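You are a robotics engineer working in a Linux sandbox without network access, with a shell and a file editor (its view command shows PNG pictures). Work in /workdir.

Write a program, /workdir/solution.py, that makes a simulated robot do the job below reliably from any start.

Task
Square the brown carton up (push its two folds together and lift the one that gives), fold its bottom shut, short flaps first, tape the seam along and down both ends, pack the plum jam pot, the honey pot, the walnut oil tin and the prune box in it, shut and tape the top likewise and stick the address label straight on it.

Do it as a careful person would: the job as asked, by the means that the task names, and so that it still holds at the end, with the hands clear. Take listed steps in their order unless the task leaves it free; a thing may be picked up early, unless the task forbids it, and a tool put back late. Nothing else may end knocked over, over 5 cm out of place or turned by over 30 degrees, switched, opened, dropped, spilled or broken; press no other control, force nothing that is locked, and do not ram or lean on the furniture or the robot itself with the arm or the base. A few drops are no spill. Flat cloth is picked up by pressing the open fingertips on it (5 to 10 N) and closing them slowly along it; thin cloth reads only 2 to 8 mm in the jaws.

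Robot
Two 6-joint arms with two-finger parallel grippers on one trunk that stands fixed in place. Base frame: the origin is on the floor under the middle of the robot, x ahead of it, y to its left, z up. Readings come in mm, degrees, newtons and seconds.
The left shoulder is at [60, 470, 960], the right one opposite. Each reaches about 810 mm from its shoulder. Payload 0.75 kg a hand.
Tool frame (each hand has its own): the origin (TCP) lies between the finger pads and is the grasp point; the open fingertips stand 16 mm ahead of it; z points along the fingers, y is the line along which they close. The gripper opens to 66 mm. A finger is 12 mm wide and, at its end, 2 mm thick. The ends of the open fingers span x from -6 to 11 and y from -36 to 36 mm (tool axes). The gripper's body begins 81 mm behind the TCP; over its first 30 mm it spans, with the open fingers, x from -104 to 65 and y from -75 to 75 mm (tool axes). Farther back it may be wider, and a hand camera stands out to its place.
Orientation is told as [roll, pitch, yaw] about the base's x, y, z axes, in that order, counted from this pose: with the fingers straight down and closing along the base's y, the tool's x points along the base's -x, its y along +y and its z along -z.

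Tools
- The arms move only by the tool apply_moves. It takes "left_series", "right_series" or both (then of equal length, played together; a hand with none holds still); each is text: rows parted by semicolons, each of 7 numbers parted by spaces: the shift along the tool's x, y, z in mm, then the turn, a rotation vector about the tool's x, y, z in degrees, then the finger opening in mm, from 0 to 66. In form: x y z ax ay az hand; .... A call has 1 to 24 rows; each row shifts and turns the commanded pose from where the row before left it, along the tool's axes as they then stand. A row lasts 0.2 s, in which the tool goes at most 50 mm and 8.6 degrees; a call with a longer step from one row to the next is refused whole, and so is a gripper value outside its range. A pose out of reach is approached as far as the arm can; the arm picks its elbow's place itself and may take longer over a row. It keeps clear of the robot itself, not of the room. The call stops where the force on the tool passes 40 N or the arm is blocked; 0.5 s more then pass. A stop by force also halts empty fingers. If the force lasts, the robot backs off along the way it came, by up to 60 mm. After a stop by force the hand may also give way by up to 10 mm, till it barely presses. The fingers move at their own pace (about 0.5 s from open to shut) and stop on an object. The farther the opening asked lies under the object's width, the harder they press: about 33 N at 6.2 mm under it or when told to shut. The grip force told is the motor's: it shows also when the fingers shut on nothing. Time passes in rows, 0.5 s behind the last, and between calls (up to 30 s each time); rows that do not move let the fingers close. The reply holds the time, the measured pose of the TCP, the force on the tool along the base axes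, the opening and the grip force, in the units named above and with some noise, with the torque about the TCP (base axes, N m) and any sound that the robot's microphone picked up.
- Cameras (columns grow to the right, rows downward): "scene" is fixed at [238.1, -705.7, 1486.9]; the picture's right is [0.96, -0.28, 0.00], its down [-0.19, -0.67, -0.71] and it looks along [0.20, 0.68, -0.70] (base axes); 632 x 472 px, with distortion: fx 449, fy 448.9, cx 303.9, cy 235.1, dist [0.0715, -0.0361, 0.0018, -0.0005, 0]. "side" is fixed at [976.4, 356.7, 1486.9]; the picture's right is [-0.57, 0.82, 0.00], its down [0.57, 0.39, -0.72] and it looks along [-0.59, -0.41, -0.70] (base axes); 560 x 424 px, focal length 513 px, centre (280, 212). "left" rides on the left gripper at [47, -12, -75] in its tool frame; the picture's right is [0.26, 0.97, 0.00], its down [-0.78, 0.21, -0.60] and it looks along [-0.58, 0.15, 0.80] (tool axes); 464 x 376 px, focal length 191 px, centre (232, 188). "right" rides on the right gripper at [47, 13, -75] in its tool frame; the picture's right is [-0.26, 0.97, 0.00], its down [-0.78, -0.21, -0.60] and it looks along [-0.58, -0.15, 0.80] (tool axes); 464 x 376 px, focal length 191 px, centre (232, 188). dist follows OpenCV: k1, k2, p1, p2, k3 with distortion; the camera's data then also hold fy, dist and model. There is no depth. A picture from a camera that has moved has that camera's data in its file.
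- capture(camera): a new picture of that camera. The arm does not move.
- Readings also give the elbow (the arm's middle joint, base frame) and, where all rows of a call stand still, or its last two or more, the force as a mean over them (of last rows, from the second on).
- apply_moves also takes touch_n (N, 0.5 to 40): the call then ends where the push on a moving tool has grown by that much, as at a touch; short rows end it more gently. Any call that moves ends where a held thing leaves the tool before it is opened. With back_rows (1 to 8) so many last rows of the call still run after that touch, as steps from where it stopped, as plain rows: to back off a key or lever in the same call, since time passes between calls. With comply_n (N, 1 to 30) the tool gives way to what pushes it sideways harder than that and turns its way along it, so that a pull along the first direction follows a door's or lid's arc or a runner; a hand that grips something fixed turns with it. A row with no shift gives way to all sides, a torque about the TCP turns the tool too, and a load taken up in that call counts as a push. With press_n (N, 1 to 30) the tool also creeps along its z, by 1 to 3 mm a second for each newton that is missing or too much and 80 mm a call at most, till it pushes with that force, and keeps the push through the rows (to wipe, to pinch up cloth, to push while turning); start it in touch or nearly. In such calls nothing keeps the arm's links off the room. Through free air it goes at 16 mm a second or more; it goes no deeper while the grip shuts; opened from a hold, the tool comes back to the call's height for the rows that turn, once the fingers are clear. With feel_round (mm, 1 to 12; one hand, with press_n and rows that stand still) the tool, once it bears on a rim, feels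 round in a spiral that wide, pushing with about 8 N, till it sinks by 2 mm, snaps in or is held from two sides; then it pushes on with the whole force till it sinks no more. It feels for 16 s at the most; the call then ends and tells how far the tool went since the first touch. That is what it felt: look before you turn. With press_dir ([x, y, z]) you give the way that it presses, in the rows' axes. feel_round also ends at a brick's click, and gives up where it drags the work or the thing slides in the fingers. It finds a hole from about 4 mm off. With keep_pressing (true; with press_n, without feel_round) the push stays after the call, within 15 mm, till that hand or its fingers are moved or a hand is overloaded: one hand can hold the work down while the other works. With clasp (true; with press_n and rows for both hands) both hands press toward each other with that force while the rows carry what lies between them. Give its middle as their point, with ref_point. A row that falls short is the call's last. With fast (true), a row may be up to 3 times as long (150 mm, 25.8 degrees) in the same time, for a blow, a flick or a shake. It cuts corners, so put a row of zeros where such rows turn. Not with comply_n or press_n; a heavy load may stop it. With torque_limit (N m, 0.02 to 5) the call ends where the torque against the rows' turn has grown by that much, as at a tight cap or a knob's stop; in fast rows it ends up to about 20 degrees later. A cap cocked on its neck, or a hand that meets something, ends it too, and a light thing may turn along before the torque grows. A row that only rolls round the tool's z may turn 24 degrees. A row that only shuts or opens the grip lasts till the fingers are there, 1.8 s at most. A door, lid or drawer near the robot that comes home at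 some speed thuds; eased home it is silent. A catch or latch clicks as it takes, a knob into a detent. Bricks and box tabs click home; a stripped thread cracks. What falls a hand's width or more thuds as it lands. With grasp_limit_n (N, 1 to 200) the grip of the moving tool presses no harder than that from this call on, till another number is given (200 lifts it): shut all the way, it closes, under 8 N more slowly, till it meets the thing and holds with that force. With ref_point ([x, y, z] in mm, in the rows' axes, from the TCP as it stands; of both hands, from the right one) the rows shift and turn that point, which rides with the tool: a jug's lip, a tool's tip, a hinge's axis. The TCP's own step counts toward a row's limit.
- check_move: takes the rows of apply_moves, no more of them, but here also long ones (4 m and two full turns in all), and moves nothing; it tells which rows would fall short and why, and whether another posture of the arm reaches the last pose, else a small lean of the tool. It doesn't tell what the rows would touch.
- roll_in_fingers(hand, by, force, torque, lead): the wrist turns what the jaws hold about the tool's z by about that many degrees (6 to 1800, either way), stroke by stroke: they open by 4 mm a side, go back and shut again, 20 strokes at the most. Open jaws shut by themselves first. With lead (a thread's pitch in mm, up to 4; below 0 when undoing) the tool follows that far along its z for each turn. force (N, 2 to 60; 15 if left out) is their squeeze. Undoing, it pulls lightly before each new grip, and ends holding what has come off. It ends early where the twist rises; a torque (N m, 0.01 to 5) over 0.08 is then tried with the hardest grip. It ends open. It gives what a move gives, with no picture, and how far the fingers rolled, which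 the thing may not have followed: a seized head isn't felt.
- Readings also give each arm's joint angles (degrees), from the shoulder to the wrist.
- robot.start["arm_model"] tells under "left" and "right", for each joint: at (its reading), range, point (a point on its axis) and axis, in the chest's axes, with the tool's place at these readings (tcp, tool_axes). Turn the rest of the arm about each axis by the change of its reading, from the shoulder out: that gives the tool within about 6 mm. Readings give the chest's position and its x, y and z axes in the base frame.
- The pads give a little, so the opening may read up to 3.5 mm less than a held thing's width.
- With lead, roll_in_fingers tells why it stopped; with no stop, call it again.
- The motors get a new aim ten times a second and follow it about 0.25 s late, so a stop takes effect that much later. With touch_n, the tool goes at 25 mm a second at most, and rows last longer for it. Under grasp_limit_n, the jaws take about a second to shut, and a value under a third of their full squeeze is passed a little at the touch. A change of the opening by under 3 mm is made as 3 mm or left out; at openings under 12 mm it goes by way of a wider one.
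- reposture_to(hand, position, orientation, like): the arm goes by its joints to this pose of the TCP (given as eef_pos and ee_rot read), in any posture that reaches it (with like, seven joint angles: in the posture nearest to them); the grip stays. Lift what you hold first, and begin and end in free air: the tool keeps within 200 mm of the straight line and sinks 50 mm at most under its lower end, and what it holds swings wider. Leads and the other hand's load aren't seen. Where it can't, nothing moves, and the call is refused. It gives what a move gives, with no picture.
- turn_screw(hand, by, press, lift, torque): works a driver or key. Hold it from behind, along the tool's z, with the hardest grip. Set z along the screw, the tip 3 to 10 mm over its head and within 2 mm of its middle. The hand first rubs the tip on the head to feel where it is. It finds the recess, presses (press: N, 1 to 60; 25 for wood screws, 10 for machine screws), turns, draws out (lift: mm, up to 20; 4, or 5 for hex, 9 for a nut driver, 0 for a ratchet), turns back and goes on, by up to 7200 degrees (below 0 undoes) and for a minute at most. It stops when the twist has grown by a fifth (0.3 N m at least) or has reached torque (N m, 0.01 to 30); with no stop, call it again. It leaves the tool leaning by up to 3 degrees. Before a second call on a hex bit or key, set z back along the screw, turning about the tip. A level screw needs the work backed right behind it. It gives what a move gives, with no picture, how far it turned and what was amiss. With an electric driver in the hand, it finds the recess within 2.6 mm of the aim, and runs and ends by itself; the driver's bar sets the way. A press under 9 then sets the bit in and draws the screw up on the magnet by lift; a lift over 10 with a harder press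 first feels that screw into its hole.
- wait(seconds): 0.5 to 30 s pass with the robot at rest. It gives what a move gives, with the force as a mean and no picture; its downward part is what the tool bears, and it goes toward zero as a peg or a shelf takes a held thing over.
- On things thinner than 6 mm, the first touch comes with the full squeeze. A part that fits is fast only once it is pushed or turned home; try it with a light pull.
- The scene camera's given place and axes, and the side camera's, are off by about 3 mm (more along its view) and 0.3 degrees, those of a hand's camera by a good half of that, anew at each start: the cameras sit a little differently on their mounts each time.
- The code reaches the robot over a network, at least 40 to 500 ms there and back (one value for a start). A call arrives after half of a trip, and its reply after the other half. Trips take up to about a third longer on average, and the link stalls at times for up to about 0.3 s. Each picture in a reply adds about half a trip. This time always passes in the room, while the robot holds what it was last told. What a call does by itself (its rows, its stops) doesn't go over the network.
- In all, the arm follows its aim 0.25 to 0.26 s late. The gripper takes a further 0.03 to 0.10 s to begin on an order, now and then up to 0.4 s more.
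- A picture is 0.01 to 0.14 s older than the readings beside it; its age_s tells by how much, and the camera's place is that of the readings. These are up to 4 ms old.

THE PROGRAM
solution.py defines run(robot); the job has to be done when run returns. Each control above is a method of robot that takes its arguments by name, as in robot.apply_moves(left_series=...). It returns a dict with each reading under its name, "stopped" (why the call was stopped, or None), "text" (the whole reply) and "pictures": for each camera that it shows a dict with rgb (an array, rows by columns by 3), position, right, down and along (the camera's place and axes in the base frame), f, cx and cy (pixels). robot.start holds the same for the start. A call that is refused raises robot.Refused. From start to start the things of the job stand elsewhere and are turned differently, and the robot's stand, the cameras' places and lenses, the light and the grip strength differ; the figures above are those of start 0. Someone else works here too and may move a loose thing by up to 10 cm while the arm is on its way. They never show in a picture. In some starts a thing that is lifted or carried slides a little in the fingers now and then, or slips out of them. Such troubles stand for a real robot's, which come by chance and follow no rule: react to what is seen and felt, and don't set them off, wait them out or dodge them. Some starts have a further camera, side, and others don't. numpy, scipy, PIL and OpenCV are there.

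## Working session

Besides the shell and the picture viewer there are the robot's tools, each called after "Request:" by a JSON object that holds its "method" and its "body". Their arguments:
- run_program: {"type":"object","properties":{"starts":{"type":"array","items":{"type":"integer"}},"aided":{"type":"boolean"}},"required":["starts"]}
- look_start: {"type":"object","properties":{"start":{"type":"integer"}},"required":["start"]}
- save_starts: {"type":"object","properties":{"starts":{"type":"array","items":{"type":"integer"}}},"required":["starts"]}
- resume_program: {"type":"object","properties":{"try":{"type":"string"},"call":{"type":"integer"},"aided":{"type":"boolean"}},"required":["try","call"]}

Start 0 reads:
t: 0.0
left_eef_pos: [442.2, 335.3, 1016.7]
left_ee_rot: [0.3, 0.8, -0.1]
left_contact_force: [-0.1, -0.4, -0.3]
left_torque: [0.02, -0.01, 0.02]
left_grip_width: 66.0
left_grip_force: 0.0
left_joint angles: [19.4, 9.7, 0.0, 85.8, 0.0, 85.3, 19.3]
left_elbow: [163.0, 434.0, 1246.0]
right_eef_pos: [282.5, -57.9, 1068.4]
right_ee_rot: [-0.8, 0.5, 0.4]
right_contact_force: [0.3, 0.9, 0.9]
right_torque: [0.02, -0.01, 0.0]
right_grip_width: 66.0
right_grip_force: 0.0
right_joint angles: [61.6, 24.2, 0.0, 54.4, 0.1, 102.3, 61.2]
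right_elbow: [143.9, -314.2, 1209.1]
chest position: [0.1, -0.1, 959.9]
chest axes: [[1.0, 0.0, 0.0], [0.0, 1.0, 0.0], [0.0, 0.0, 1.0]]
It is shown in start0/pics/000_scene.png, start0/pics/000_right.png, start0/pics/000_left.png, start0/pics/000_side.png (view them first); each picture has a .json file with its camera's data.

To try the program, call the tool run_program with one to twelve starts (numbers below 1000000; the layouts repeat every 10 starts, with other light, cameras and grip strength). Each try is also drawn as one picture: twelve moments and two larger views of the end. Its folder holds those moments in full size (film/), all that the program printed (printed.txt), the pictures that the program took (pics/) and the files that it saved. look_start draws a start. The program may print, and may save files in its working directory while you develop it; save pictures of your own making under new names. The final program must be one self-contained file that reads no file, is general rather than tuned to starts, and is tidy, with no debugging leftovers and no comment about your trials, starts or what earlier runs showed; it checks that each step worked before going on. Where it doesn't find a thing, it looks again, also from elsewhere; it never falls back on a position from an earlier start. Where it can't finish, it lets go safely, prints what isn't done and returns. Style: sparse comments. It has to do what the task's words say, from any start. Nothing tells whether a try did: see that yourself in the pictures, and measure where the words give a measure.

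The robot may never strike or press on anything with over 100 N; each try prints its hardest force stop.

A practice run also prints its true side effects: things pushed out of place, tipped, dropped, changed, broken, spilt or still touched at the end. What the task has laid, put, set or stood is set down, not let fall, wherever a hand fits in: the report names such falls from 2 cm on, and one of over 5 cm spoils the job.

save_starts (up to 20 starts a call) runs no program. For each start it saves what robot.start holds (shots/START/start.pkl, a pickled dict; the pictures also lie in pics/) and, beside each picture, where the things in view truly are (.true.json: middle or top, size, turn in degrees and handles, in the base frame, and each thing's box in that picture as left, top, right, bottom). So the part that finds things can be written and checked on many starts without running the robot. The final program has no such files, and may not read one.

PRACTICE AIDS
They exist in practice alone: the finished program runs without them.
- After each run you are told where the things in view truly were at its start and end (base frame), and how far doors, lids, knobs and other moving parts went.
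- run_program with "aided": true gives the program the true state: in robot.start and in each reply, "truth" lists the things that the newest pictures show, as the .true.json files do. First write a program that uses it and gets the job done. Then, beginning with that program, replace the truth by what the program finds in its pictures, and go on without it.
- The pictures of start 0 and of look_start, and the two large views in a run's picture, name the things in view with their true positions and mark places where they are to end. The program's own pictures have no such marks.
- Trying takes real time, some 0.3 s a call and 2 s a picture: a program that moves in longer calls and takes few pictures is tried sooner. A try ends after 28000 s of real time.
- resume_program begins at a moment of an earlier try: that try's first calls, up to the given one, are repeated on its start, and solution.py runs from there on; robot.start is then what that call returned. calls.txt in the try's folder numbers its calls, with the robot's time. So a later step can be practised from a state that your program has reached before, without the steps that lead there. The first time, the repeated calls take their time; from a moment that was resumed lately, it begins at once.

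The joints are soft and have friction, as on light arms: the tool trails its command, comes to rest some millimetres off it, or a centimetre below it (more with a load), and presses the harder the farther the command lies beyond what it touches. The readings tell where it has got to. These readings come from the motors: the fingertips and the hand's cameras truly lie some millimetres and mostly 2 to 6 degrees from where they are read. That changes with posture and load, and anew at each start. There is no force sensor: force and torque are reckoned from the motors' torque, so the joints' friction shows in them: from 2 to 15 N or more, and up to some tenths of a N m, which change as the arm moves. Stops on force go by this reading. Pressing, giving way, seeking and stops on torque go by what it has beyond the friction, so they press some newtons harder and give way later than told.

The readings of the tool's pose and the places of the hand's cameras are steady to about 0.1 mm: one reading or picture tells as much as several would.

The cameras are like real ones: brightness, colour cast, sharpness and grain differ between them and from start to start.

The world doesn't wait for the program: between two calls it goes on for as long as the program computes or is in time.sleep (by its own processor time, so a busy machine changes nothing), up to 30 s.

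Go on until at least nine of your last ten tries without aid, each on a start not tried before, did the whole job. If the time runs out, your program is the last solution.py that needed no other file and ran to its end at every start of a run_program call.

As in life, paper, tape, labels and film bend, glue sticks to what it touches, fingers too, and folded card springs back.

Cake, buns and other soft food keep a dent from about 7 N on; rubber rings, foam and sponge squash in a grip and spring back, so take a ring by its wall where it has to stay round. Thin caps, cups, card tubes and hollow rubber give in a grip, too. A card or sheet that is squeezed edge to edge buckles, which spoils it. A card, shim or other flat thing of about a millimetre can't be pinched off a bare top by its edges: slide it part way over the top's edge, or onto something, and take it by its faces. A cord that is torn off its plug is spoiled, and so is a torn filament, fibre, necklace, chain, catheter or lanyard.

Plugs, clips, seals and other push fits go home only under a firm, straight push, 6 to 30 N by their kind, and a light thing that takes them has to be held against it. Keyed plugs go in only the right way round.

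```bash
cd /workdir; ls -laR . | head -60; cat start0/pics/*.json; nproc; free -g; python3 -V
```

```text
.:
total 16
drwxr-xr-x  4 agent agent 4096 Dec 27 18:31 .
drwxr-xr-x 22 root  root  4096 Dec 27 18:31 ..
drwxr-xr-x  2 agent agent 4096 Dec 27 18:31 pics
drwxr-xr-x  3 agent agent 4096 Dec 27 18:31 start0

./pics:
total 8
drwxr-xr-x 2 agent agent 4096 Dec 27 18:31 .
drwxr-xr-x 4 agent agent 4096 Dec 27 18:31 ..

./start0:
total 12
drwxr-xr-x 3 agent agent 4096 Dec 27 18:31 .
drwxr-xr-x 4 agent agent 4096 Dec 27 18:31 ..
drwxr-xr-x 2 agent agent 4096 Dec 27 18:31 pics

./start0/pics:
total 1448
drwxr-xr-x 2 agent agent   4096 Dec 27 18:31 .
drwxr-xr-x 3 agent agent   4096 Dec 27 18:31 ..
-rw-r--r-- 1 agent agent    196 Jan  1  1970 000_left.json
-rw-r--r-- 1 agent agent 280363 Jan  1  1970 000_left.png
-rw-r--r-- 1 agent agent    197 Jan  1  1970 000_right.json
-rw-r--r-- 1 agent agent 248978 Jan  1  1970 000_right.png
-rw-r--r-- 1 agent agent    275 Jan  1  1970 000_scene.json
-rw-r--r-- 1 agent agent 483552 Jan  1  1970 000_scene.png
-rw-r--r-- 1 agent agent    195 Jan  1  1970 000_side.json
-rw-r--r-- 1 agent agent 436148 Jan  1  1970 000_side.png
{"position": [395.5, 322.9, 1093.3], "right": [-0.2544, 0.9671, 0.0091], "down": [0.7845, 0.2009, 0.5867], "along": [0.5656, 0.1565, -0.8097], "f": 190.6, "cx": 232.0, "cy": 188.0, "age_s": 0.015}{"position": [236.2, -44.3, 1144.0], "right": [0.2506, 0.968, -0.0155], "down": [0.7825, -0.1931, 0.5919], "along": [0.5699, -0.1604, -0.8059], "f": 190.6, "cx": 232.0, "cy": 188.0, "age_s": 0.028}{"position": [238.1, -705.7, 1486.9], "right": [0.961, -0.2766, 0.0], "down": [-0.1943, -0.6749, -0.7119], "along": [0.1969, 0.6841, -0.7023], "f": 449.0, "cx": 303.9, "cy": 235.1, "fy": 448.9, "dist": [0.0715, -0.0361, 0.0018, -0.0005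, 0], "model": "radial", "age_s": 0.092}{"position": [976.4, 356.7, 1486.9], "right": [-0.5673, 0.8235, 0.0], "down": [0.5724, 0.3943, -0.7189], "along": [-0.592, -0.4078, -0.6951], "f": 512.8, "cx": 280.0, "cy": 212.0, "age_s": 0.059}2
               total        used        free      shared  buff/cache   available
Mem:               3           0           3           0           0           3
Swap:              0           0           0
Python 3.13.15
```

View /workdir/start0/pics/000_scene.png

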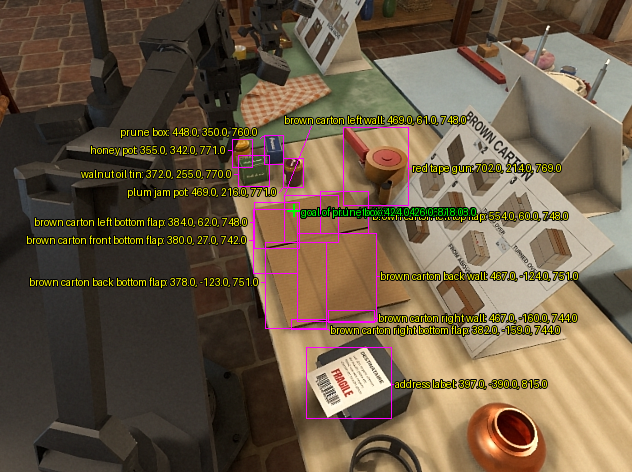

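View /workdir/start0/pics/000_side.png

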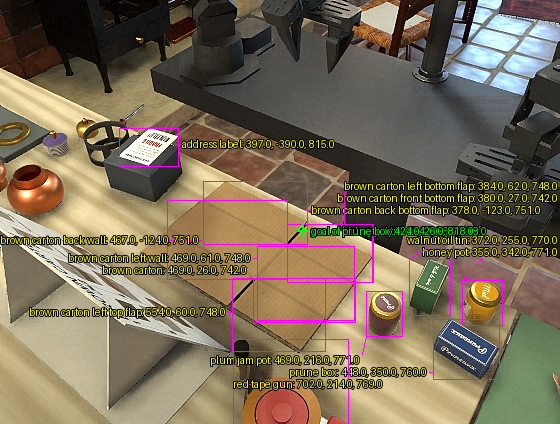

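View /workdir/start0/pics/000_left.png

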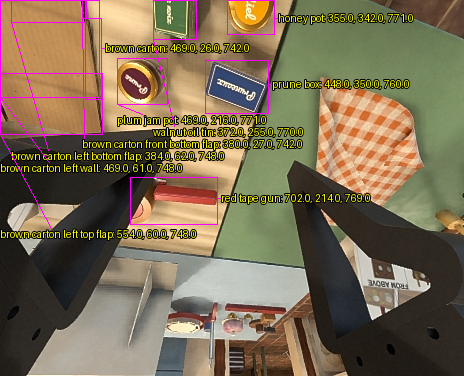

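View /workdir/start0/pics/000_right.png

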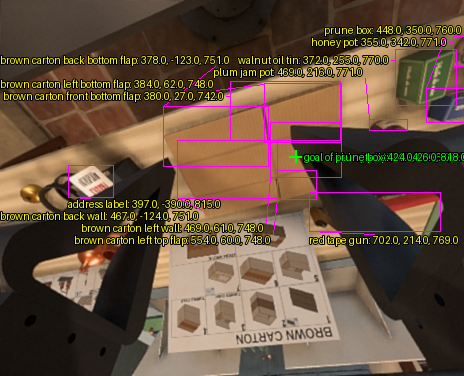

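Request:
{"method": "save_starts", "body": {"starts": [0,1,2,3,4,5,6,7,8,9,10,11,12,13,14,15,16,17,18,19]}}

```text
shots/0: start.pkl, pics/000_scene.true.json, pics/000_right.true.json, pics/000_left.true.json, pics/000_side.true.json
shots/1: start.pkl, pics/000_scene.true.json, pics/000_right.true.json, pics/000_left.true.json, pics/000_side.true.json
shots/2: start.pkl, pics/000_scene.true.json, pics/000_right.true.json, pics/000_left.true.json, pics/000_side.true.json
shots/3: start.pkl, pics/000_scene.true.json, pics/000_right.true.json, pics/000_left.true.json, pics/000_side.true.json
shots/4: start.pkl, pics/000_scene.true.json, pics/000_right.true.json, pics/000_left.true.json, pics/000_side.true.json
shots/5: start.pkl, pics/000_scene.true.json, pics/000_right.true.json, pics/000_left.true.json, pics/000_side.true.json
shots/6: start.pkl, pics/000_scene.true.json, pics/000_right.true.json, pics/000_left.true.json, pics/000_side.true.json
shots/7: start.pkl, pics/000_scene.true.json, pics/000_right.true.json, pics/000_left.true.json, pics/000_side.true.json
shots/8: start.pkl, pics/000_scene.true.json, pics/000_right.true.json, pics/000_left.true.json, pics/000_side.true.json
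shots/9: start.pkl, pics/000_scene.true.json, pics/000_right.true.json, pics/000_left.true.json, pics/000_side.true.json
shots/10: start.pkl, pics/000_scene.true.json, pics/000_right.true.json, pics/000_left.true.json, pics/000_side.true.json
shots/11: start.pkl, pics/000_scene.true.json, pics/000_right.true.json, pics/000_left.true.json, pics/000_side.true.json
shots/12: start.pkl, pics/000_scene.true.json, pics/000_right.true.json, pics/000_left.true.json, pics/000_side.true.json
shots/13: start.pkl, pics/000_scene.true.json, pics/000_right.true.json, pics/000_left.true.json, pics/000_side.true.json
shots/14: start.pkl, pics/000_scene.true.json, pics/000_right.true.json, pics/000_left.true.json, pics/000_side.true.json
shots/15: start.pkl, pics/000_scene.true.json, pics/000_right.true.json, pics/000_left.true.json, pics/000_side.true.json
shots/16: start.pkl, pics/000_scene.true.json, pics/000_right.true.json, pics/000_left.true.json, pics/000_side.true.json
shots/17: start.pkl, pics/000_scene.true.json, pics/000_right.true.json, pics/000_left.true.json, pics/000_side.true.json
shots/18: start.pkl, pics/000_scene.true.json, pics/000_right.true.json, pics/000_left.true.json, pics/000_side.true.json
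shots/19: start.pkl, pics/000_scene.true.json, pics/000_right.true.json, pics/000_left.true.json, pics/000_side.true.json
```

```bash
cd /workdir; ls -la shots/0 shots/0/pics; python3 -c "
import json,pickle
for c in ['scene','side']:
    d=json.load(open(f'shots/0/pics/000_{c}.true.json'))
    print(type(d))
    if isinstance(d,dict):
        for k,v in d.items(): print(k,v)
    else:
        for v in d: print(v)
s=pickle.load(open('shots/0/start.pkl','rb'))
for k,v in s.items():
    if k=='pictures':
        for c,p in v.items(): print(c,{a:(b if a!='rgb' else b.shape) for a,b in p.items()})
    else: print(k,':',v)
"; pip list 2>/dev/null
```

```text
shots/0:
total 2612
drwxr-xr-x  3 agent agent    4096 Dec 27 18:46 .
drwxr-xr-x 22 agent agent    4096 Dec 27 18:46 ..
drwxr-xr-x  2 agent agent    4096 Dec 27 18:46 pics
-rw-r--r--  1 agent agent 2659104 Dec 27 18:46 start.pkl

shots/0/pics:
total 1432
drwxr-xr-x 2 agent agent   4096 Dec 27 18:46 .
drwxr-xr-x 3 agent agent   4096 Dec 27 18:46 ..
-rw-r--r-- 1 agent agent    196 Jan  1  1970 000_left.json
-rw-r--r-- 1 agent agent 275578 Jan  1  1970 000_left.png
-rw-r--r-- 1 agent agent   3110 Jan  1  1970 000_left.true.json
-rw-r--r-- 1 agent agent    197 Jan  1  1970 000_right.json
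-rw-r--r-- 1 agent agent 237389 Jan  1  1970 000_right.png
-rw-r--r-- 1 agent agent   3191 Jan  1  1970 000_right.true.json
-rw-r--r-- 1 agent agent    275 Jan  1  1970 000_scene.json
-rw-r--r-- 1 agent agent 476729 Jan  1  1970 000_scene.png
-rw-r--r-- 1 agent agent   3256 Jan  1  1970 000_scene.true.json
-rw-r--r-- 1 agent agent    195 Jan  1  1970 000_side.json
-rw-r--r-- 1 agent agent 427066 Jan  1  1970 000_side.png
-rw-r--r-- 1 agent agent   3227 Jan  1  1970 000_side.true.json
<class 'dict'>
time_s 0.0
things [{'name': 'brown carton', 'centre': [469.0, 26.0, 742.0], 'size': [220.0, 101.0, 4.0], 'yaw': -91.0, 'tilt': 0, 'foot_top_z': [740.0, 743.0]}, {'name': 'plum jam pot', 'centre': [469.0, 216.0, 771.0], 'size': [52.0, 52.0, 62.0], 'yaw': -115.0, 'tilt': 0, 'foot_top_z': [740.0, 802.0], 'box': [283, 158, 303, 187]}, {'name': 'brown carton inside', 'top': [424.0, 26.0, 818.0], 'size': [208.0, 138.0], 'yaw': -91.0}, {'name': 'honey pot', 'centre': [355.0, 342.0, 771.0], 'size': [52.0, 52.0, 62.0], 'yaw': 12.0, 'tilt': 0, 'foot_top_z': [740.0, 802.0], 'box': [232, 139, 252, 167]}, {'name': 'walnut oil tin', 'centre': [372.0, 255.0, 770.0], 'size': [40.0, 70.0, 60.0], 'yaw': -86.0, 'tilt': 0, 'foot_top_z': [740.0, 800.0], 'box': [238, 155, 269, 186]}, {'name': 'prune box', 'centre': [448.0, 350.0, 760.0], 'size': [45.0, 85.0, 40.0], 'yaw': 174.0, 'tilt': 0, 'foot_top_z': [740.0, 780.0], 'box': [264, 135, 283, 164]}, {'name': 'address label', 'centre': [397.0, -390.0, 815.0], 'size': [76.0, 114.0, 0.0], 'yaw': -80.0, 'tilt': 0, 'foot_top_z': [814.0, 816.0], 'box': [306, 347, 391, 418]}, {'name': 'brown carton back bottom flap', 'centre': [378.0, -123.0, 751.0], 'handles': [[348.0, -159.0, 751.0]], 'moves': 'turns', 'axis': [-0.01, -1.0, 0.0], 'pivot': [417.0, -124.0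, 751.0], 'now': 0.0, 'shut_open': [90.0, 0.0], 'box': [265, 242, 326, 328]}, {'name': 'brown carton front bottom flap', 'centre': [380.0, 27.0, 742.0], 'handles': [[351.0, 63.0, 742.0]], 'moves': 'turns', 'axis': [0.01, 1.0, 0.0], 'pivot': [418.0, 26.0, 742.0], 'now': 0.0, 'shut_open': [90.0, 0.0], 'box': [253, 209, 297, 273]}, {'name': 'brown carton right bottom flap', 'centre': [382.0, -159.0, 744.0], 'handles': [[352.0, -134.0, 744.0]], 'moves': 'turns', 'axis': [0.01, 1.0, -0.03], 'pivot': [420.0, -159.0, 744.0], 'now': -0.0, 'shut_open': [90.0, 0.0], 'box': [291, 319, 326, 329]}, {'name': 'brown carton left bottom flap', 'centre': [384.0, 62.0, 748.0], 'handles': [[354.0, 38.0, 749.0]], 'moves': 'turns', 'axis': [-0.01, -1.0, 0.03], 'pivot': [422.0, 61.0, 748.0], 'now': 0.0, 'shut_open': [90.0, 0.0], 'box': [254, 202, 299, 248]}, {'name': 'brown carton back wall', 'centre': [467.0, -124.0, 751.0], 'moves': 'turns', 'axis': [-1.0, 0.01, 0.0], 'pivot': [466.0, -234.0, 749.0], 'now': 178.0, 'shut_open': [90.0, 0.0], 'box': [297, 233, 376, 321]}, {'name': 'brown carton left wall', 'centre': [469.0, 61.0, 748.0], 'moves': 'turns', 'axis': [-1.0, 0.01, 0.0], 'pivot': [468.0, -14.0, 749.0], 'now': 2.0, 'shut_open': [90.0, 0.0], 'box': [284, 195, 338, 242]}, {'name': 'brown carton right wall', 'centre': [467.0, -160.0, 744.0], 'moves': 'turns', 'axis': [-1.0, 0.01, 0.0], 'pivot': [468.0, -84.0, 743.0], 'now': 2.0, 'shut_open': [90.0, 0.0], 'box': [328, 310, 374, 322]}, {'name': 'red tape gun', 'centre': [702.0, 214.0, 769.0], 'size': [307.0, 125.0, 58.0], 'yaw': -85.0, 'tilt': 0, 'foot_top_z': [740.0, 798.0], 'handles': [[676.0, 305.0, 769.0]], 'box': [343, 127, 408, 205]}, {'name': 'brown carton left top flap', 'centre': [554.0, 60.0, 748.0], 'handles': [[584.0, 60.0, 748.0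]], 'moves': 'turns', 'axis': [0.01, 1.0, -0.03], 'pivot': [516.0, 60.0, 748.0], 'now': 0.0, 'shut_open': [90.0, 0.0], 'box': [320, 191, 368, 233]}]
<class 'dict'>
time_s 0.0
things [{'name': 'brown carton', 'centre': [469.0, 26.0, 742.0], 'size': [220.0, 101.0, 4.0], 'yaw': -91.0, 'tilt': 0, 'foot_top_z': [740.0, 743.0], 'box': [253, 278, 355, 322]}, {'name': 'plum jam pot', 'centre': [469.0, 216.0, 771.0], 'size': [52.0, 52.0, 62.0], 'yaw': -115.0, 'tilt': 0, 'foot_top_z': [740.0, 802.0], 'box': [366, 291, 402, 336]}, {'name': 'brown carton inside', 'top': [424.0, 26.0, 818.0], 'size': [208.0, 138.0], 'yaw': -91.0}, {'name': 'honey pot', 'centre': [355.0, 342.0, 771.0], 'size': [52.0, 52.0, 62.0], 'yaw': 12.0, 'tilt': 0, 'foot_top_z': [740.0, 802.0], 'box': [462, 280, 502, 325]}, {'name': 'walnut oil tin', 'centre': [372.0, 255.0, 770.0], 'size': [40.0, 70.0, 60.0], 'yaw': -86.0, 'tilt': 0, 'foot_top_z': [740.0, 800.0], 'box': [409, 259, 450, 315]}, {'name': 'prune box', 'centre': [448.0, 350.0, 760.0], 'size': [45.0, 85.0, 40.0], 'yaw': 174.0, 'tilt': 0, 'foot_top_z': [740.0, 780.0], 'box': [433, 319, 499, 379]}, {'name': 'address label', 'centre': [397.0, -390.0, 815.0], 'size': [76.0, 114.0, 0.0], 'yaw': -80.0, 'tilt': 0, 'foot_top_z': [814.0, 816.0], 'box': [119, 128, 178, 166]}, {'name': 'brown carton back bottom flap', 'centre': [378.0, -123.0, 751.0], 'handles': [[348.0, -159.0, 751.0]], 'moves': 'turns', 'axis': [-0.01, -1.0, 0.0], 'pivot': [417.0, -124.0, 751.0], 'now': 0.0, 'shut_open': [90.0, 0.0], 'box': [203, 181, 307, 244]}, {'name': 'brown carton front bottom flap', 'centre': [380.0, 27.0, 742.0], 'handles': [[351.0, 63.0, 742.0]], 'moves': 'turns', 'axis': [0.01, 1.0, 0.0], 'pivot': [418.0, 26.0, 742.0], 'now': 0.0, 'shut_open': [90.0, 0.0], 'box': [287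, 224, 373, 282]}, {'name': 'brown carton right bottom flap', 'centre': [382.0, -159.0, 744.0], 'handles': [[352.0, -134.0, 744.0]], 'moves': 'turns', 'axis': [0.01, 1.0, -0.03], 'pivot': [420.0, -159.0, 744.0], 'now': -0.0, 'shut_open': [90.0, 0.0]}, {'name': 'brown carton left bottom flap', 'centre': [384.0, 62.0, 748.0], 'handles': [[354.0, 38.0, 749.0]], 'moves': 'turns', 'axis': [-0.01, -1.0, 0.03], 'pivot': [422.0, 61.0, 748.0], 'now': 0.0, 'shut_open': [90.0, 0.0], 'box': [287, 224, 372, 282]}, {'name': 'brown carton back wall', 'centre': [467.0, -124.0, 751.0], 'moves': 'turns', 'axis': [-1.0, 0.01, 0.0], 'pivot': [466.0, -234.0, 749.0], 'now': 178.0, 'shut_open': [90.0, 0.0], 'box': [167, 200, 287, 279]}, {'name': 'brown carton left wall', 'centre': [469.0, 61.0, 748.0], 'moves': 'turns', 'axis': [-1.0, 0.01, 0.0], 'pivot': [468.0, -14.0, 749.0], 'now': 2.0, 'shut_open': [90.0, 0.0], 'box': [257, 246, 354, 320]}, {'name': 'brown carton right wall', 'centre': [467.0, -160.0, 744.0], 'moves': 'turns', 'axis': [-1.0, 0.01, 0.0], 'pivot': [468.0, -84.0, 743.0], 'now': 2.0, 'shut_open': [90.0, 0.0]}, {'name': 'red tape gun', 'centre': [702.0, 214.0, 769.0], 'size': [307.0, 125.0, 58.0], 'yaw': -85.0, 'tilt': 0, 'foot_top_z': [740.0, 798.0], 'handles': [[676.0, 305.0, 769.0]], 'box': [233, 339, 348, 424]}, {'name': 'brown carton left top flap', 'centre': [554.0, 60.0, 748.0], 'handles': [[584.0, 60.0, 748.0]], 'moves': 'turns', 'axis': [0.01, 1.0, -0.03], 'pivot': [516.0, 60.0, 748.0], 'now': 0.0, 'shut_open': [90.0, 0.0], 'box': [232, 278, 325, 351]}]
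stopped : None
text : t: 0.0
left_eef_pos: [442.2, 335.3, 1016.7]
left_ee_rot: [0.3, 0.8, -0.1]
left_contact_force: [-0.1, -0.4, -0.3]
left_torque: [0.02, -0.01, 0.02]
left_grip_width: 66.0
left_grip_force: 0.0
left_joint angles: [19.4, 9.7, 0.0, 85.8, 0.0, 85.3, 19.3]
left_elbow: [163.0, 434.0, 1246.0]
right_eef_pos: [282.5, -57.9, 1068.4]
right_ee_rot: [-0.8, 0.5, 0.4]
right_contact_force: [0.3, 0.9, 0.9]
right_torque: [0.02, -0.01, 0.0]
right_grip_width: 66.0
right_grip_force: 0.0
right_joint angles: [61.6, 24.2, 0.0, 54.4, 0.1, 102.3, 61.2]
right_elbow: [143.9, -314.2, 1209.1]
chest position: [0.1, -0.1, 959.9]
chest axes: [[1.0, 0.0, 0.0], [0.0, 1.0, 0.0], [0.0, 0.0, 1.0]]
t : 0.0
left_eef_pos : [442.2, 335.3, 1016.7]
left_ee_rot : [0.3, 0.8, -0.1]
left_contact_force : [-0.1, -0.4, -0.3]
left_torque : [0.02, -0.01, 0.02]
left_grip_width : 66.0
left_grip_force : 0.0
left_joint angles : [19.4, 9.7, 0.0, 85.8, 0.0, 85.3, 19.3]
left_elbow : [163.0, 434.0, 1246.0]
right_eef_pos : [282.5, -57.9, 1068.4]
right_ee_rot : [-0.8, 0.5, 0.4]
right_contact_force : [0.3, 0.9, 0.9]
right_torque : [0.02, -0.01, 0.0]
right_grip_width : 66.0
right_grip_force : 0.0
right_joint angles : [61.6, 24.2, 0.0, 54.4, 0.1, 102.3, 61.2]
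right_elbow : [143.9, -314.2, 1209.1]
chest position : [0.1, -0.1, 959.9]
chest axes : [[1.0, 0.0, 0.0], [0.0, 1.0, 0.0], [0.0, 0.0, 1.0]]
scene {'position': array([ 238.1, -705.7, 1486.9]), 'right': array([ 0.961 , -0.2766,  0.    ]), 'down': array([-0.1943, -0.6749, -0.7119]), 'along': array([ 0.1969,  0.6841, -0.7023]), 'f': 449.0, 'cx': 303.9, 'cy': 235.1, 'fy': 448.9, 'dist': array([ 0.0715, -0.0361,  0.0018, -0.0005,  0.    ]), 'model': 'radial', 'age_s': 0.092, 'rgb': (472, 632, 3)}
right {'position': array([ 236.2,  -44.3, 1144. ]), 'right': array([ 0.2506,  0.968 , -0.0155]), 'down': array([ 0.7825, -0.1931,  0.5919]), 'along': array([ 0.5699, -0.1604, -0.8059]), 'f': 190.6, 'cx': 232.0, 'cy': 188.0, 'age_s': 0.028, 'rgb': (376, 464, 3)}
left {'position': array([ 395.5,  322.9, 1093.3]), 'right': array([-0.2544,  0.9671,  0.0091]), 'down': array([0.7845, 0.2009, 0.5867]), 'along': array([ 0.5656,  0.1565, -0.8097]), 'f': 190.6, 'cx': 232.0, 'cy': 188.0, 'age_s': 0.015, 'rgb': (376, 464, 3)}
side {'position': array([ 976.4,  356.7, 1486.9]), 'right': array([-0.5673,  0.8235,  0.    ]), 'down': array([ 0.5724,  0.3943, -0.7189]), 'along': array([-0.592 , -0.4078, -0.6951]), 'f': 512.8, 'cx': 280.0, 'cy': 212.0, 'age_s': 0.059, 'rgb': (424, 560, 3)}
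arm_model : {'left': {'at': [19.44, 9.74, 0.0, 85.83, -0.03, 85.31, 19.34], 'range': [[-175.0, 175.0], [-104.0, 70.0], [0.0, 0.0], [2.0, 178.0], [-175.0, 175.0], [-105.0, 126.0], [-175.0, 175.0]], 'point': [[60.0, 470.0, -48.1], [60.0, 470.0, 0.0], [60.0, 470.0, 0.0], [163.2, 433.6, 285.6], [350.9, 367.3, 266.2], [444.8, 334.2, 256.5], [443.3, 334.8, 151.7]], 'axis': [[0.0, 0.0, -1.0], [0.3327, 0.943, 0.0], [0.0, 0.0, 0.0], [0.3327, 0.943, 0.0], [-0.9386, 0.3312, 0.097], [0.3328, 0.943, 0.0005], [0.0143, -0.0056, 0.9999]], 'slides': [False, False, False, False, False, False, False], 'tcp': [442.0, 335.3, 56.8], 'tool_axes': [[-0.9999, 0.001, 0.0135], [0.001, 1.0, 0.0055], [-0.0135, 0.0056, -0.9999]]}, 'right': {'at': [61.6, 24.25, 0.0, 54.39, 0.12, 102.31, 61.22], 'range': [[-175.0, 175.0], [-104.0, 70.0], [0.0, 0.0], [2.0, 178.0], [-175.0, 175.0], [-105.0, 126.0], [-175.0, 175.0]], 'point': [[60.0, -470.0, -48.0], [60.0, -470.0, 0.0], [60.0, -470.0, 0.0], [144.4, -313.9, 249.1], [237.7, -141.4, 288.5], [284.3, -55.1, 308.2], [283.3, -56.6, 203.5]], 'axis': [[0.0, 0.0, 1.0], [-0.8796, 0.4756, 0.0], [0.0, 0.0, 0.0], [-0.8796, 0.4756, 0.0], [0.4663, 0.8624, 0.197], [-0.8798, 0.4753, 0.002], [-0.0096, -0.0135, -0.9999]], 'slides': [False, False, False, False, False, False, False], 'tcp': [282.5, -57.9, 108.5], 'tool_axes': [[-0.9999, -0.0062, 0.0088], [-0.0063, 0.9999, -0.0135], [-0.0088, -0.0135, -0.9999]]}}
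```

```bash
cd /workdir; mkdir -p tmp; python3 -c "
import cv2, numpy as np
ims=[cv2.imread(f'shots/{i}/pics/000_scene.png') for i in range(10)]
print([i.shape for i in ims])
ims=[cv2.resize(i,(632,472)) for i in ims]
cv2.imwrite('tmp/a.png',np.vstack([np.hstack(ims[0:3]),np.hstack(ims[3:6])]))
cv2.imwrite('tmp/b.png',np.vstack([np.hstack(ims[6:8]),np.hstack(ims[8:10])]))
"
python3 -c "
import json,pickle
for s in range(20):
    T={}
    for c in ['scene','side','left','right']:
        try: d=json.load(open(f'/workdir/shots/{s}/pics/000_{c}.true.json'))
        except: continue
        for t in d['things']: T[t['name']]=t
    st=pickle.load(open(f'/workdir/shots/{s}/start.pkl','rb'))
    print('start',s,st['pictures']['scene']['position'],st['pictures']['scene']['f'],st['pictures']['scene']['rgb'].shape,st['left_eef_pos'],st['right_eef_pos'], st['chest position'], list(st['pictures']))
    if s<11:
      for n,t in T.items():
        if 'size' in t: print('   ',n,t.get('centre',t.get('top')),t['size'],t['yaw'],t.get('handles',''))
"
```

```text
[(472, 632, 3), (472, 632, 3), (472, 632, 3), (472, 632, 3), (472, 632, 3), (472, 632, 3), (472, 632, 3), (472, 632, 3), (472, 632, 3), (472, 632, 3)]
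start 0 [ 238.1 -705.7 1486.9] 449.0 (472, 632, 3) [442.2, 335.3, 1016.7] [282.5, -57.9, 1068.4] [0.1, -0.1, 959.9] ['scene', 'right', 'left', 'side']
    brown carton [469.0, 26.0, 742.0] [220.0, 101.0, 4.0] -91.0 
    plum jam pot [469.0, 216.0, 771.0] [52.0, 52.0, 62.0] -115.0 
    brown carton inside [424.0, 26.0, 818.0] [208.0, 138.0] -91.0 
    honey pot [355.0, 342.0, 771.0] [52.0, 52.0, 62.0] 12.0 
    walnut oil tin [372.0, 255.0, 770.0] [40.0, 70.0, 60.0] -86.0 
    prune box [448.0, 350.0, 760.0] [45.0, 85.0, 40.0] 174.0 
    address label [397.0, -390.0, 815.0] [76.0, 114.0, 0.0] -80.0 
    red tape gun [702.0, 214.0, 769.0] [307.0, 125.0, 58.0] -85.0 [[676.0, 305.0, 769.0]]
start 1 [ 158.6 -761.3 1866.7] 643.9 (472, 632, 3) [448.8, 383.5, 1046.3] [351.0, -22.7, 957.5] [0.0, 0.1, 959.8] ['scene', 'right', 'left', 'side']
    brown carton [473.0, 35.0, 742.0] [220.0, 101.0, 4.0] -90.0 
    plum jam pot [363.0, 393.0, 771.0] [52.0, 52.0, 62.0] -31.0 
    brown carton inside [428.0, 35.0, 818.0] [208.0, 138.0] -90.0 
    honey pot [386.0, 303.0, 771.0] [52.0, 52.0, 62.0] -84.0 
    walnut oil tin [534.0, 261.0, 770.0] [40.0, 70.0, 60.0] -46.0 
    prune box [548.0, 369.0, 760.0] [45.0, 85.0, 40.0] -64.0 
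    address label [410.0, -340.0, 815.0] [76.0, 114.0, 0.0] -90.0 
start 2 [ 223.3 -787.2 1862.1] 643.9 (472, 632, 3) [341.4, 241.0, 1005.5] [346.0, -66.2, 1007.9] [-0.2, -0.0, 960.1] ['scene', 'right', 'left', 'side']
    brown carton [473.0, 35.0, 742.0] [220.0, 101.0, 4.0] -90.0 
    plum jam pot [564.0, 254.0, 771.0] [52.0, 52.0, 62.0] 180.0 
    brown carton inside [428.0, 35.0, 818.0] [208.0, 138.0] -90.0 
    honey pot [377.0, 349.0, 771.0] [52.0, 52.0, 62.0] -55.0 
    walnut oil tin [460.0, 241.0, 770.0] [40.0, 70.0, 60.0] -15.0 
    prune box [555.0, 368.0, 760.0] [45.0, 85.0, 40.0] 44.0 
    address label [410.0, -340.0, 815.0] [76.0, 114.0, 0.0] -90.0 
start 3 [ 192.1 -581.  1552.4] 474.6 (472, 632, 3) [359.7, 304.9, 1019.5] [281.8, -62.4, 1083.2] [0.0, -0.1, 960.0] ['scene', 'right', 'left', 'side']
    brown carton [473.0, 35.0, 742.0] [220.0, 101.0, 4.0] -90.0 
    plum jam pot [407.0, 255.0, 771.0] [52.0, 52.0, 62.0] -152.0 
    brown carton inside [428.0, 35.0, 818.0] [208.0, 138.0] -90.0 
    honey pot [384.0, 364.0, 771.0] [52.0, 52.0, 62.0] 133.0 
    walnut oil tin [505.0, 248.0, 770.0] [40.0, 70.0, 60.0] 145.0 
    prune box [498.0, 345.0, 760.0] [45.0, 85.0, 40.0] 54.0 
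    address label [410.0, -340.0, 815.0] [76.0, 114.0, 0.0] -90.0 
    red tape gun [677.0, 211.0, 769.0] [307.0, 125.0, 58.0] -90.0 [[660.0, 305.0, 769.0]]
start 4 [ 268.1 -672.8 1482.6] 469.7 (472, 632, 3) [438.7, 381.4, 1015.3] [284.8, -43.4, 1054.9] [0.1, 0.1, 960.0] ['scene', 'right', 'left', 'side']
    brown carton [473.0, 35.0, 742.0] [220.0, 101.0, 4.0] -90.0 
    plum jam pot [413.0, 262.0, 771.0] [52.0, 52.0, 62.0] 138.0 
    brown carton inside [428.0, 35.0, 818.0] [208.0, 138.0] -90.0 
    honey pot [371.0, 371.0, 771.0] [52.0, 52.0, 62.0] 111.0 
    walnut oil tin [539.0, 235.0, 770.0] [40.0, 70.0, 60.0] -114.0 
    prune box [555.0, 368.0, 760.0] [45.0, 85.0, 40.0] -115.0 
    address label [410.0, -340.0, 815.0] [76.0, 114.0, 0.0] -90.0 
    red tape gun [677.0, 211.0, 769.0] [307.0, 125.0, 58.0] -90.0 [[660.0, 305.0, 769.0]]
start 5 [-378.2 -829.8 1531.6] 643.9 (472, 632, 3) [449.8, 395.9, 987.9] [350.0, -40.2, 993.9] [0.0, -0.1, 959.9] ['scene', 'right', 'left', 'side']
    brown carton [432.0, 32.0, 742.0] [220.0, 101.0, 4.0] -95.0 
    plum jam pot [418.0, 238.0, 771.0] [52.0, 52.0, 62.0] 26.0 
    brown carton inside [387.0, 36.0, 818.0] [208.0, 138.0] -95.0 
    honey pot [361.0, 328.0, 771.0] [52.0, 52.0, 62.0] -90.0 
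    walnut oil tin [554.0, 285.0, 770.0] [40.0, 70.0, 60.0] -103.0 
    prune box [463.0, 385.0, 760.0] [45.0, 85.0, 40.0] 128.0 
    address label [432.0, -349.0, 815.0] [76.0, 114.0, 0.0] -84.0 
start 6 [-122.1 1252.3 1926.9] 643.9 (472, 632, 3) [346.8, 231.7, 1006.7] [347.4, -62.3, 1007.2] [-0.0, -0.0, 960.0] ['scene', 'right', 'left', 'side']
    brown carton [437.0, 58.0, 742.0] [220.0, 101.0, 4.0] -84.0 
    plum jam pot [438.0, 317.0, 771.0] [52.0, 52.0, 62.0] -175.0 
    brown carton inside [392.0, 54.0, 818.0] [208.0, 138.0] -84.0 
    honey pot [326.0, 291.0, 771.0] [52.0, 52.0, 62.0] -158.0 
    walnut oil tin [502.0, 234.0, 770.0] [40.0, 70.0, 60.0] -131.0 
    prune box [528.0, 382.0, 760.0] [45.0, 85.0, 40.0] 49.0 
    address label [413.0, -366.0, 815.0] [76.0, 114.0, 0.0] -73.0 
start 7 [ 209.5 -716.8 1452.8] 599.3 (472, 632, 3) [370.5, 191.7, 986.1] [337.7, -99.4, 979.9] [0.0, 0.2, 960.2] ['scene', 'right', 'left', 'side']
    brown carton [475.0, -4.0, 742.0] [220.0, 101.0, 4.0] -83.0 
    plum jam pot [358.0, 233.0, 771.0] [52.0, 52.0, 62.0] -127.0 
    brown carton inside [431.0, -9.0, 818.0] [208.0, 138.0] -83.0 
    honey pot [412.0, 340.0, 771.0] [52.0, 52.0, 62.0] 138.0 
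    walnut oil tin [478.0, 235.0, 770.0] [40.0, 70.0, 60.0] -14.0 
    prune box [559.0, 338.0, 760.0] [45.0, 85.0, 40.0] -125.0 
    address label [496.0, -357.0, 815.0] [76.0, 114.0, 0.0] -87.0 
start 8 [ 242.5  544.  1657.9] 481.3 (472, 632, 3) [396.5, 344.5, 1012.4] [348.6, -45.0, 958.0] [0.1, -0.1, 960.1] ['scene', 'right', 'left', 'side']
    brown carton [411.0, 33.0, 742.0] [220.0, 101.0, 4.0] -90.0 
    plum jam pot [374.0, 249.0, 771.0] [52.0, 52.0, 62.0] 139.0 
    brown carton inside [367.0, 33.0, 818.0] [208.0, 138.0] -90.0 
    honey pot [379.0, 347.0, 771.0] [52.0, 52.0, 62.0] -51.0 
    walnut oil tin [469.0, 249.0, 770.0] [40.0, 70.0, 60.0] 35.0 
    prune box [576.0, 292.0, 760.0] [45.0, 85.0, 40.0] 17.0 
    address label [518.0, -339.0, 815.0] [76.0, 114.0, 0.0] -107.0 
    label feeder [543.0, -347.0, 777.0] [120.0, 118.0, 75.0] -107.0 
start 9 [ 339.8 -755.2 1466.1] 515.3 (472, 632, 3) [395.2, 213.5, 1001.1] [349.3, -46.9, 957.7] [-0.1, 0.0, 960.0] ['scene', 'right', 'left', 'side']
    brown carton [444.0, 6.0, 742.0] [220.0, 101.0, 4.0] -82.0 
    plum jam pot [325.0, 234.0, 771.0] [52.0, 52.0, 62.0] 32.0 
    brown carton inside [400.0, 0.0, 818.0] [208.0, 138.0] -82.0 
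    honey pot [423.0, 269.0, 771.0] [52.0, 52.0, 62.0] -94.0 
    walnut oil tin [532.0, 248.0, 770.0] [40.0, 70.0, 60.0] 94.0 
    prune box [423.0, 367.0, 760.0] [45.0, 85.0, 40.0] -140.0 
    address label [530.0, -350.0, 815.0] [76.0, 114.0, 0.0] -100.0 
start 10 [-132.2 -963.7 2173. ] 643.9 (472, 632, 3) [400.9, 238.1, 1007.8] [281.7, -61.2, 1078.0] [0.2, -0.0, 959.9] ['scene', 'right', 'left', 'side']
    brown carton [469.0, 26.0, 742.0] [220.0, 101.0, 4.0] -91.0 
    plum jam pot [469.0, 216.0, 771.0] [52.0, 52.0, 62.0] -115.0 
    brown carton inside [424.0, 26.0, 818.0] [208.0, 138.0] -91.0 
    honey pot [355.0, 342.0, 771.0] [52.0, 52.0, 62.0] 12.0 
    walnut oil tin [372.0, 255.0, 770.0] [40.0, 70.0, 60.0] -86.0 
    prune box [448.0, 350.0, 760.0] [45.0, 85.0, 40.0] 174.0 
    address label [397.0, -390.0, 815.0] [76.0, 114.0, 0.0] -80.0 
    red tape gun [702.0, 214.0, 769.0] [307.0, 125.0, 58.0] -85.0 [[676.0, 305.0, 769.0]]
start 11 [  74.7 -905.2 1688.7] 643.9 (472, 632, 3) [337.3, 246.4, 1012.2] [287.8, -15.3, 1040.0] [0.1, 0.1, 960.0] ['scene', 'right', 'left', 'side']
start 12 [ 339.4 -621.6 1557.8] 458.1 (472, 632, 3) [449.3, 341.3, 1023.7] [277.5, -77.7, 1042.2] [0.1, -0.1, 960.0] ['scene', 'right', 'left', 'side']
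start 13 [ 366.7 -740.1 1417. ] 485.9 (472, 632, 3) [372.5, 271.0, 1025.9] [281.4, -63.0, 1078.2] [-0.1, 0.0, 960.0] ['scene', 'right', 'left', 'side']
start 14 [ 177.6 -627.9 1498. ] 475.5 (472, 632, 3) [334.3, 296.5, 1028.9] [349.7, -39.9, 1002.5] [-0.0, 0.1, 960.2] ['scene', 'right', 'left', 'side']
start 15 [ 283.9 -689.6 1546.1] 470.3 (472, 632, 3) [447.0, 383.0, 1011.8] [286.4, -32.2, 1055.7] [-0.1, 0.1, 959.8] ['scene', 'right', 'left', 'side']
start 16 [  53.7  474.3 1650.2] 562.5 (472, 632, 3) [428.3, 384.1, 1047.8] [348.2, -55.2, 1005.3] [-0.1, 0.1, 960.2] ['scene', 'right', 'left', 'side']
start 17 [ 210.6 -544.6 1626.9] 495.8 (472, 632, 3) [359.9, 212.3, 1044.7] [284.7, -43.1, 1057.2] [-0.0, 0.1, 960.0] ['scene', 'right', 'left', 'side']
start 18 [-555.2 -867.  2001.5] 643.9 (472, 632, 3) [356.0, 219.2, 1063.2] [346.0, -64.0, 979.7] [0.1, 0.0, 959.9] ['scene', 'right', 'left', 'side']
start 19 [ 355.6 -772.8 1442.9] 516.2 (472, 632, 3) [405.9, 324.8, 1006.0] [349.8, -45.9, 998.1] [-0.1, 0.1, 959.9] ['scene', 'right', 'left', 'side']
```

View /workdir/tmp/a.png

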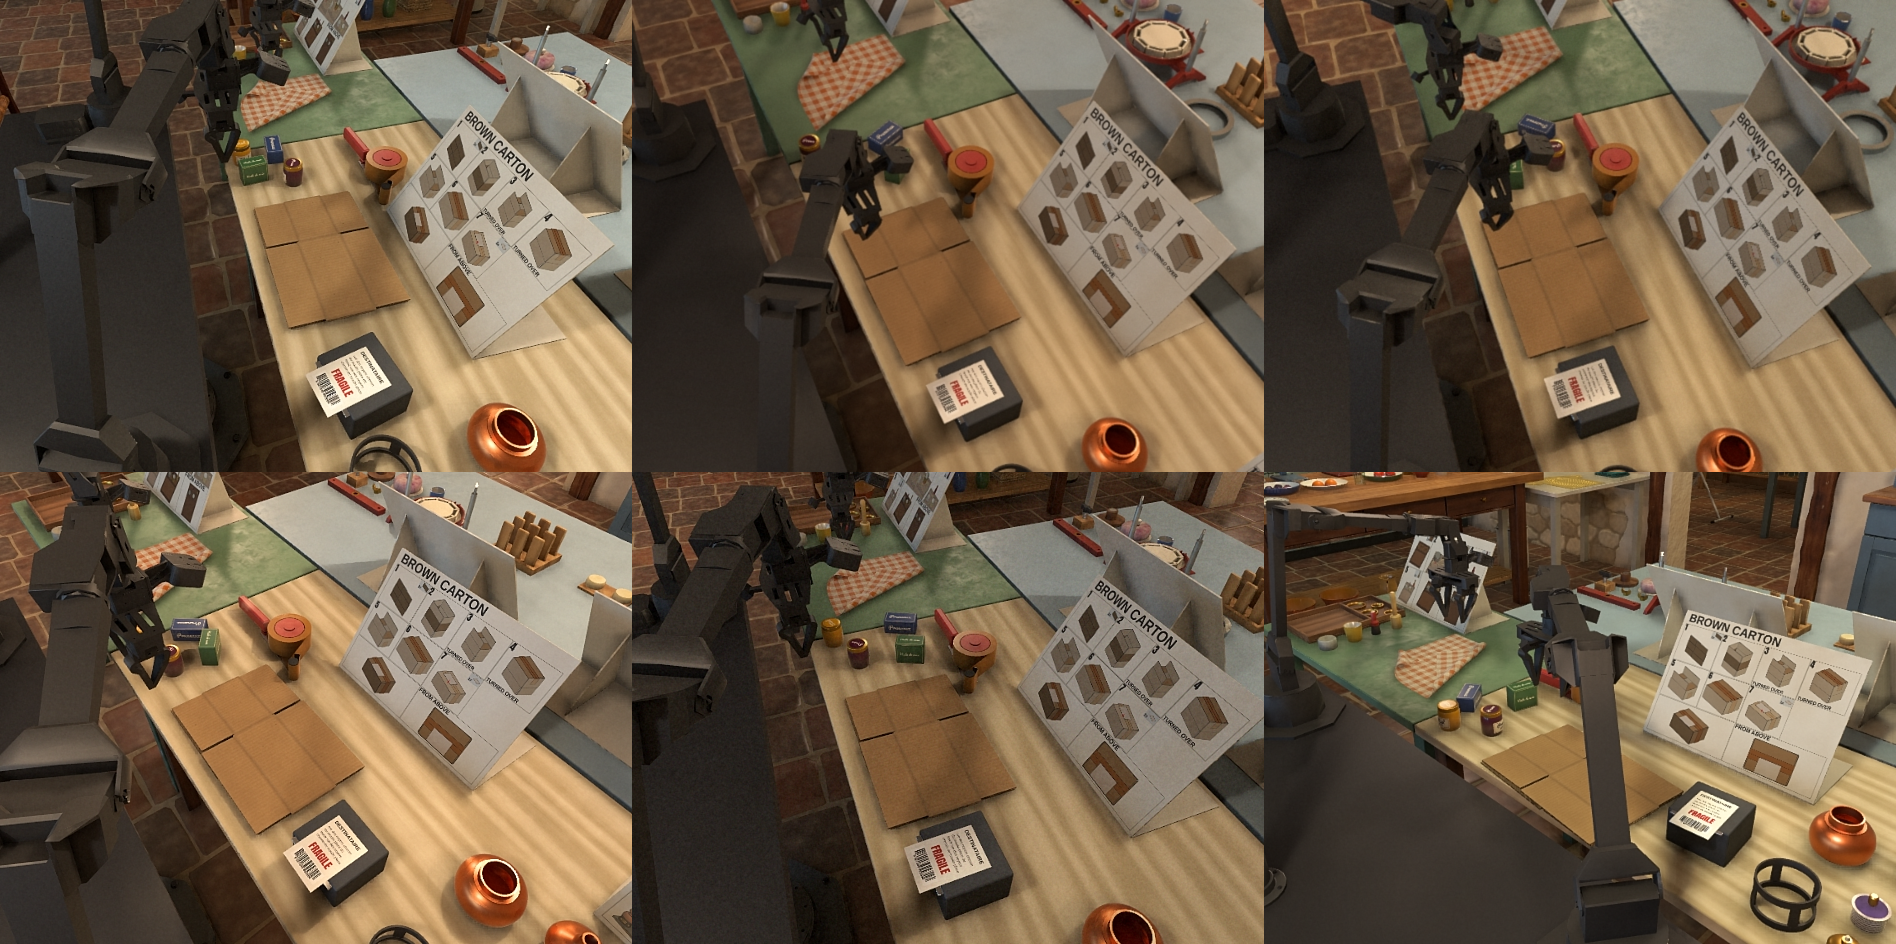

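View /workdir/tmp/b.png

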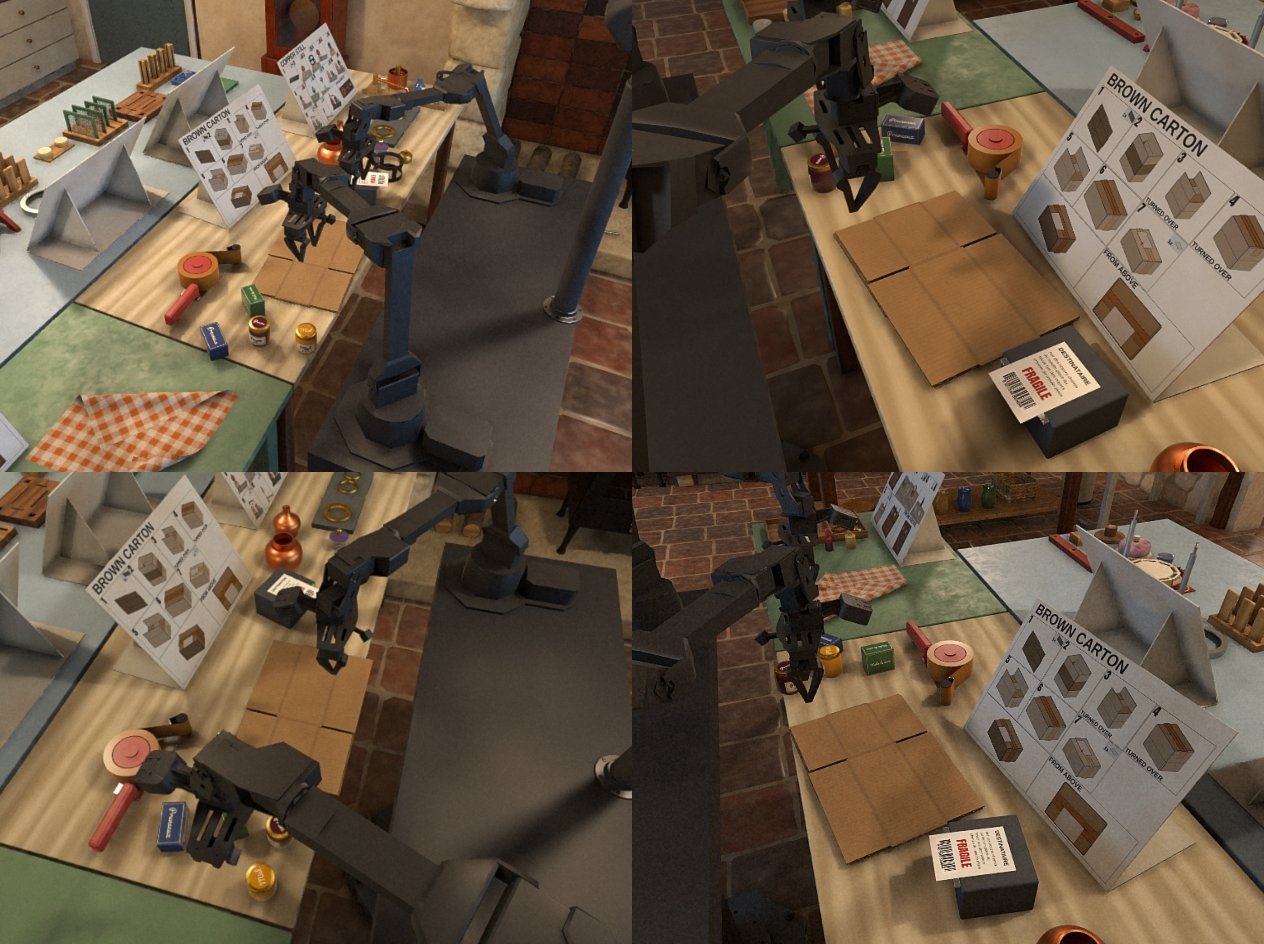

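```bash
cd /workdir; python3 -c "
import cv2, numpy as np
im=cv2.imread('shots/7/pics/000_scene.png')
src=np.float32([[479,65],[700,215],[521,402],[381,215]])
im3=cv2.imread('shots/9/pics/000_scene.png')
src=np.float32([[406,126],[606,262],[475,418],[335,258]])
H=cv2.getPerspectiveTransform(src,np.float32([[0,0],[1000,0],[1000,800],[0,800]]))
a=cv2.warpPerspective(im3,H,(1000,800),flags=cv2.INTER_CUBIC)
b=cv2.resize(im[90:220,290:410],None,fx=6,fy=6,interpolation=cv2.INTER_CUBIC)
b=cv2.copyMakeBorder(b,0,800-b.shape[0],0,0,0)
cv2.imwrite('tmp/a.png',np.hstack([a,b]))
"
```

```text
(no output)
```

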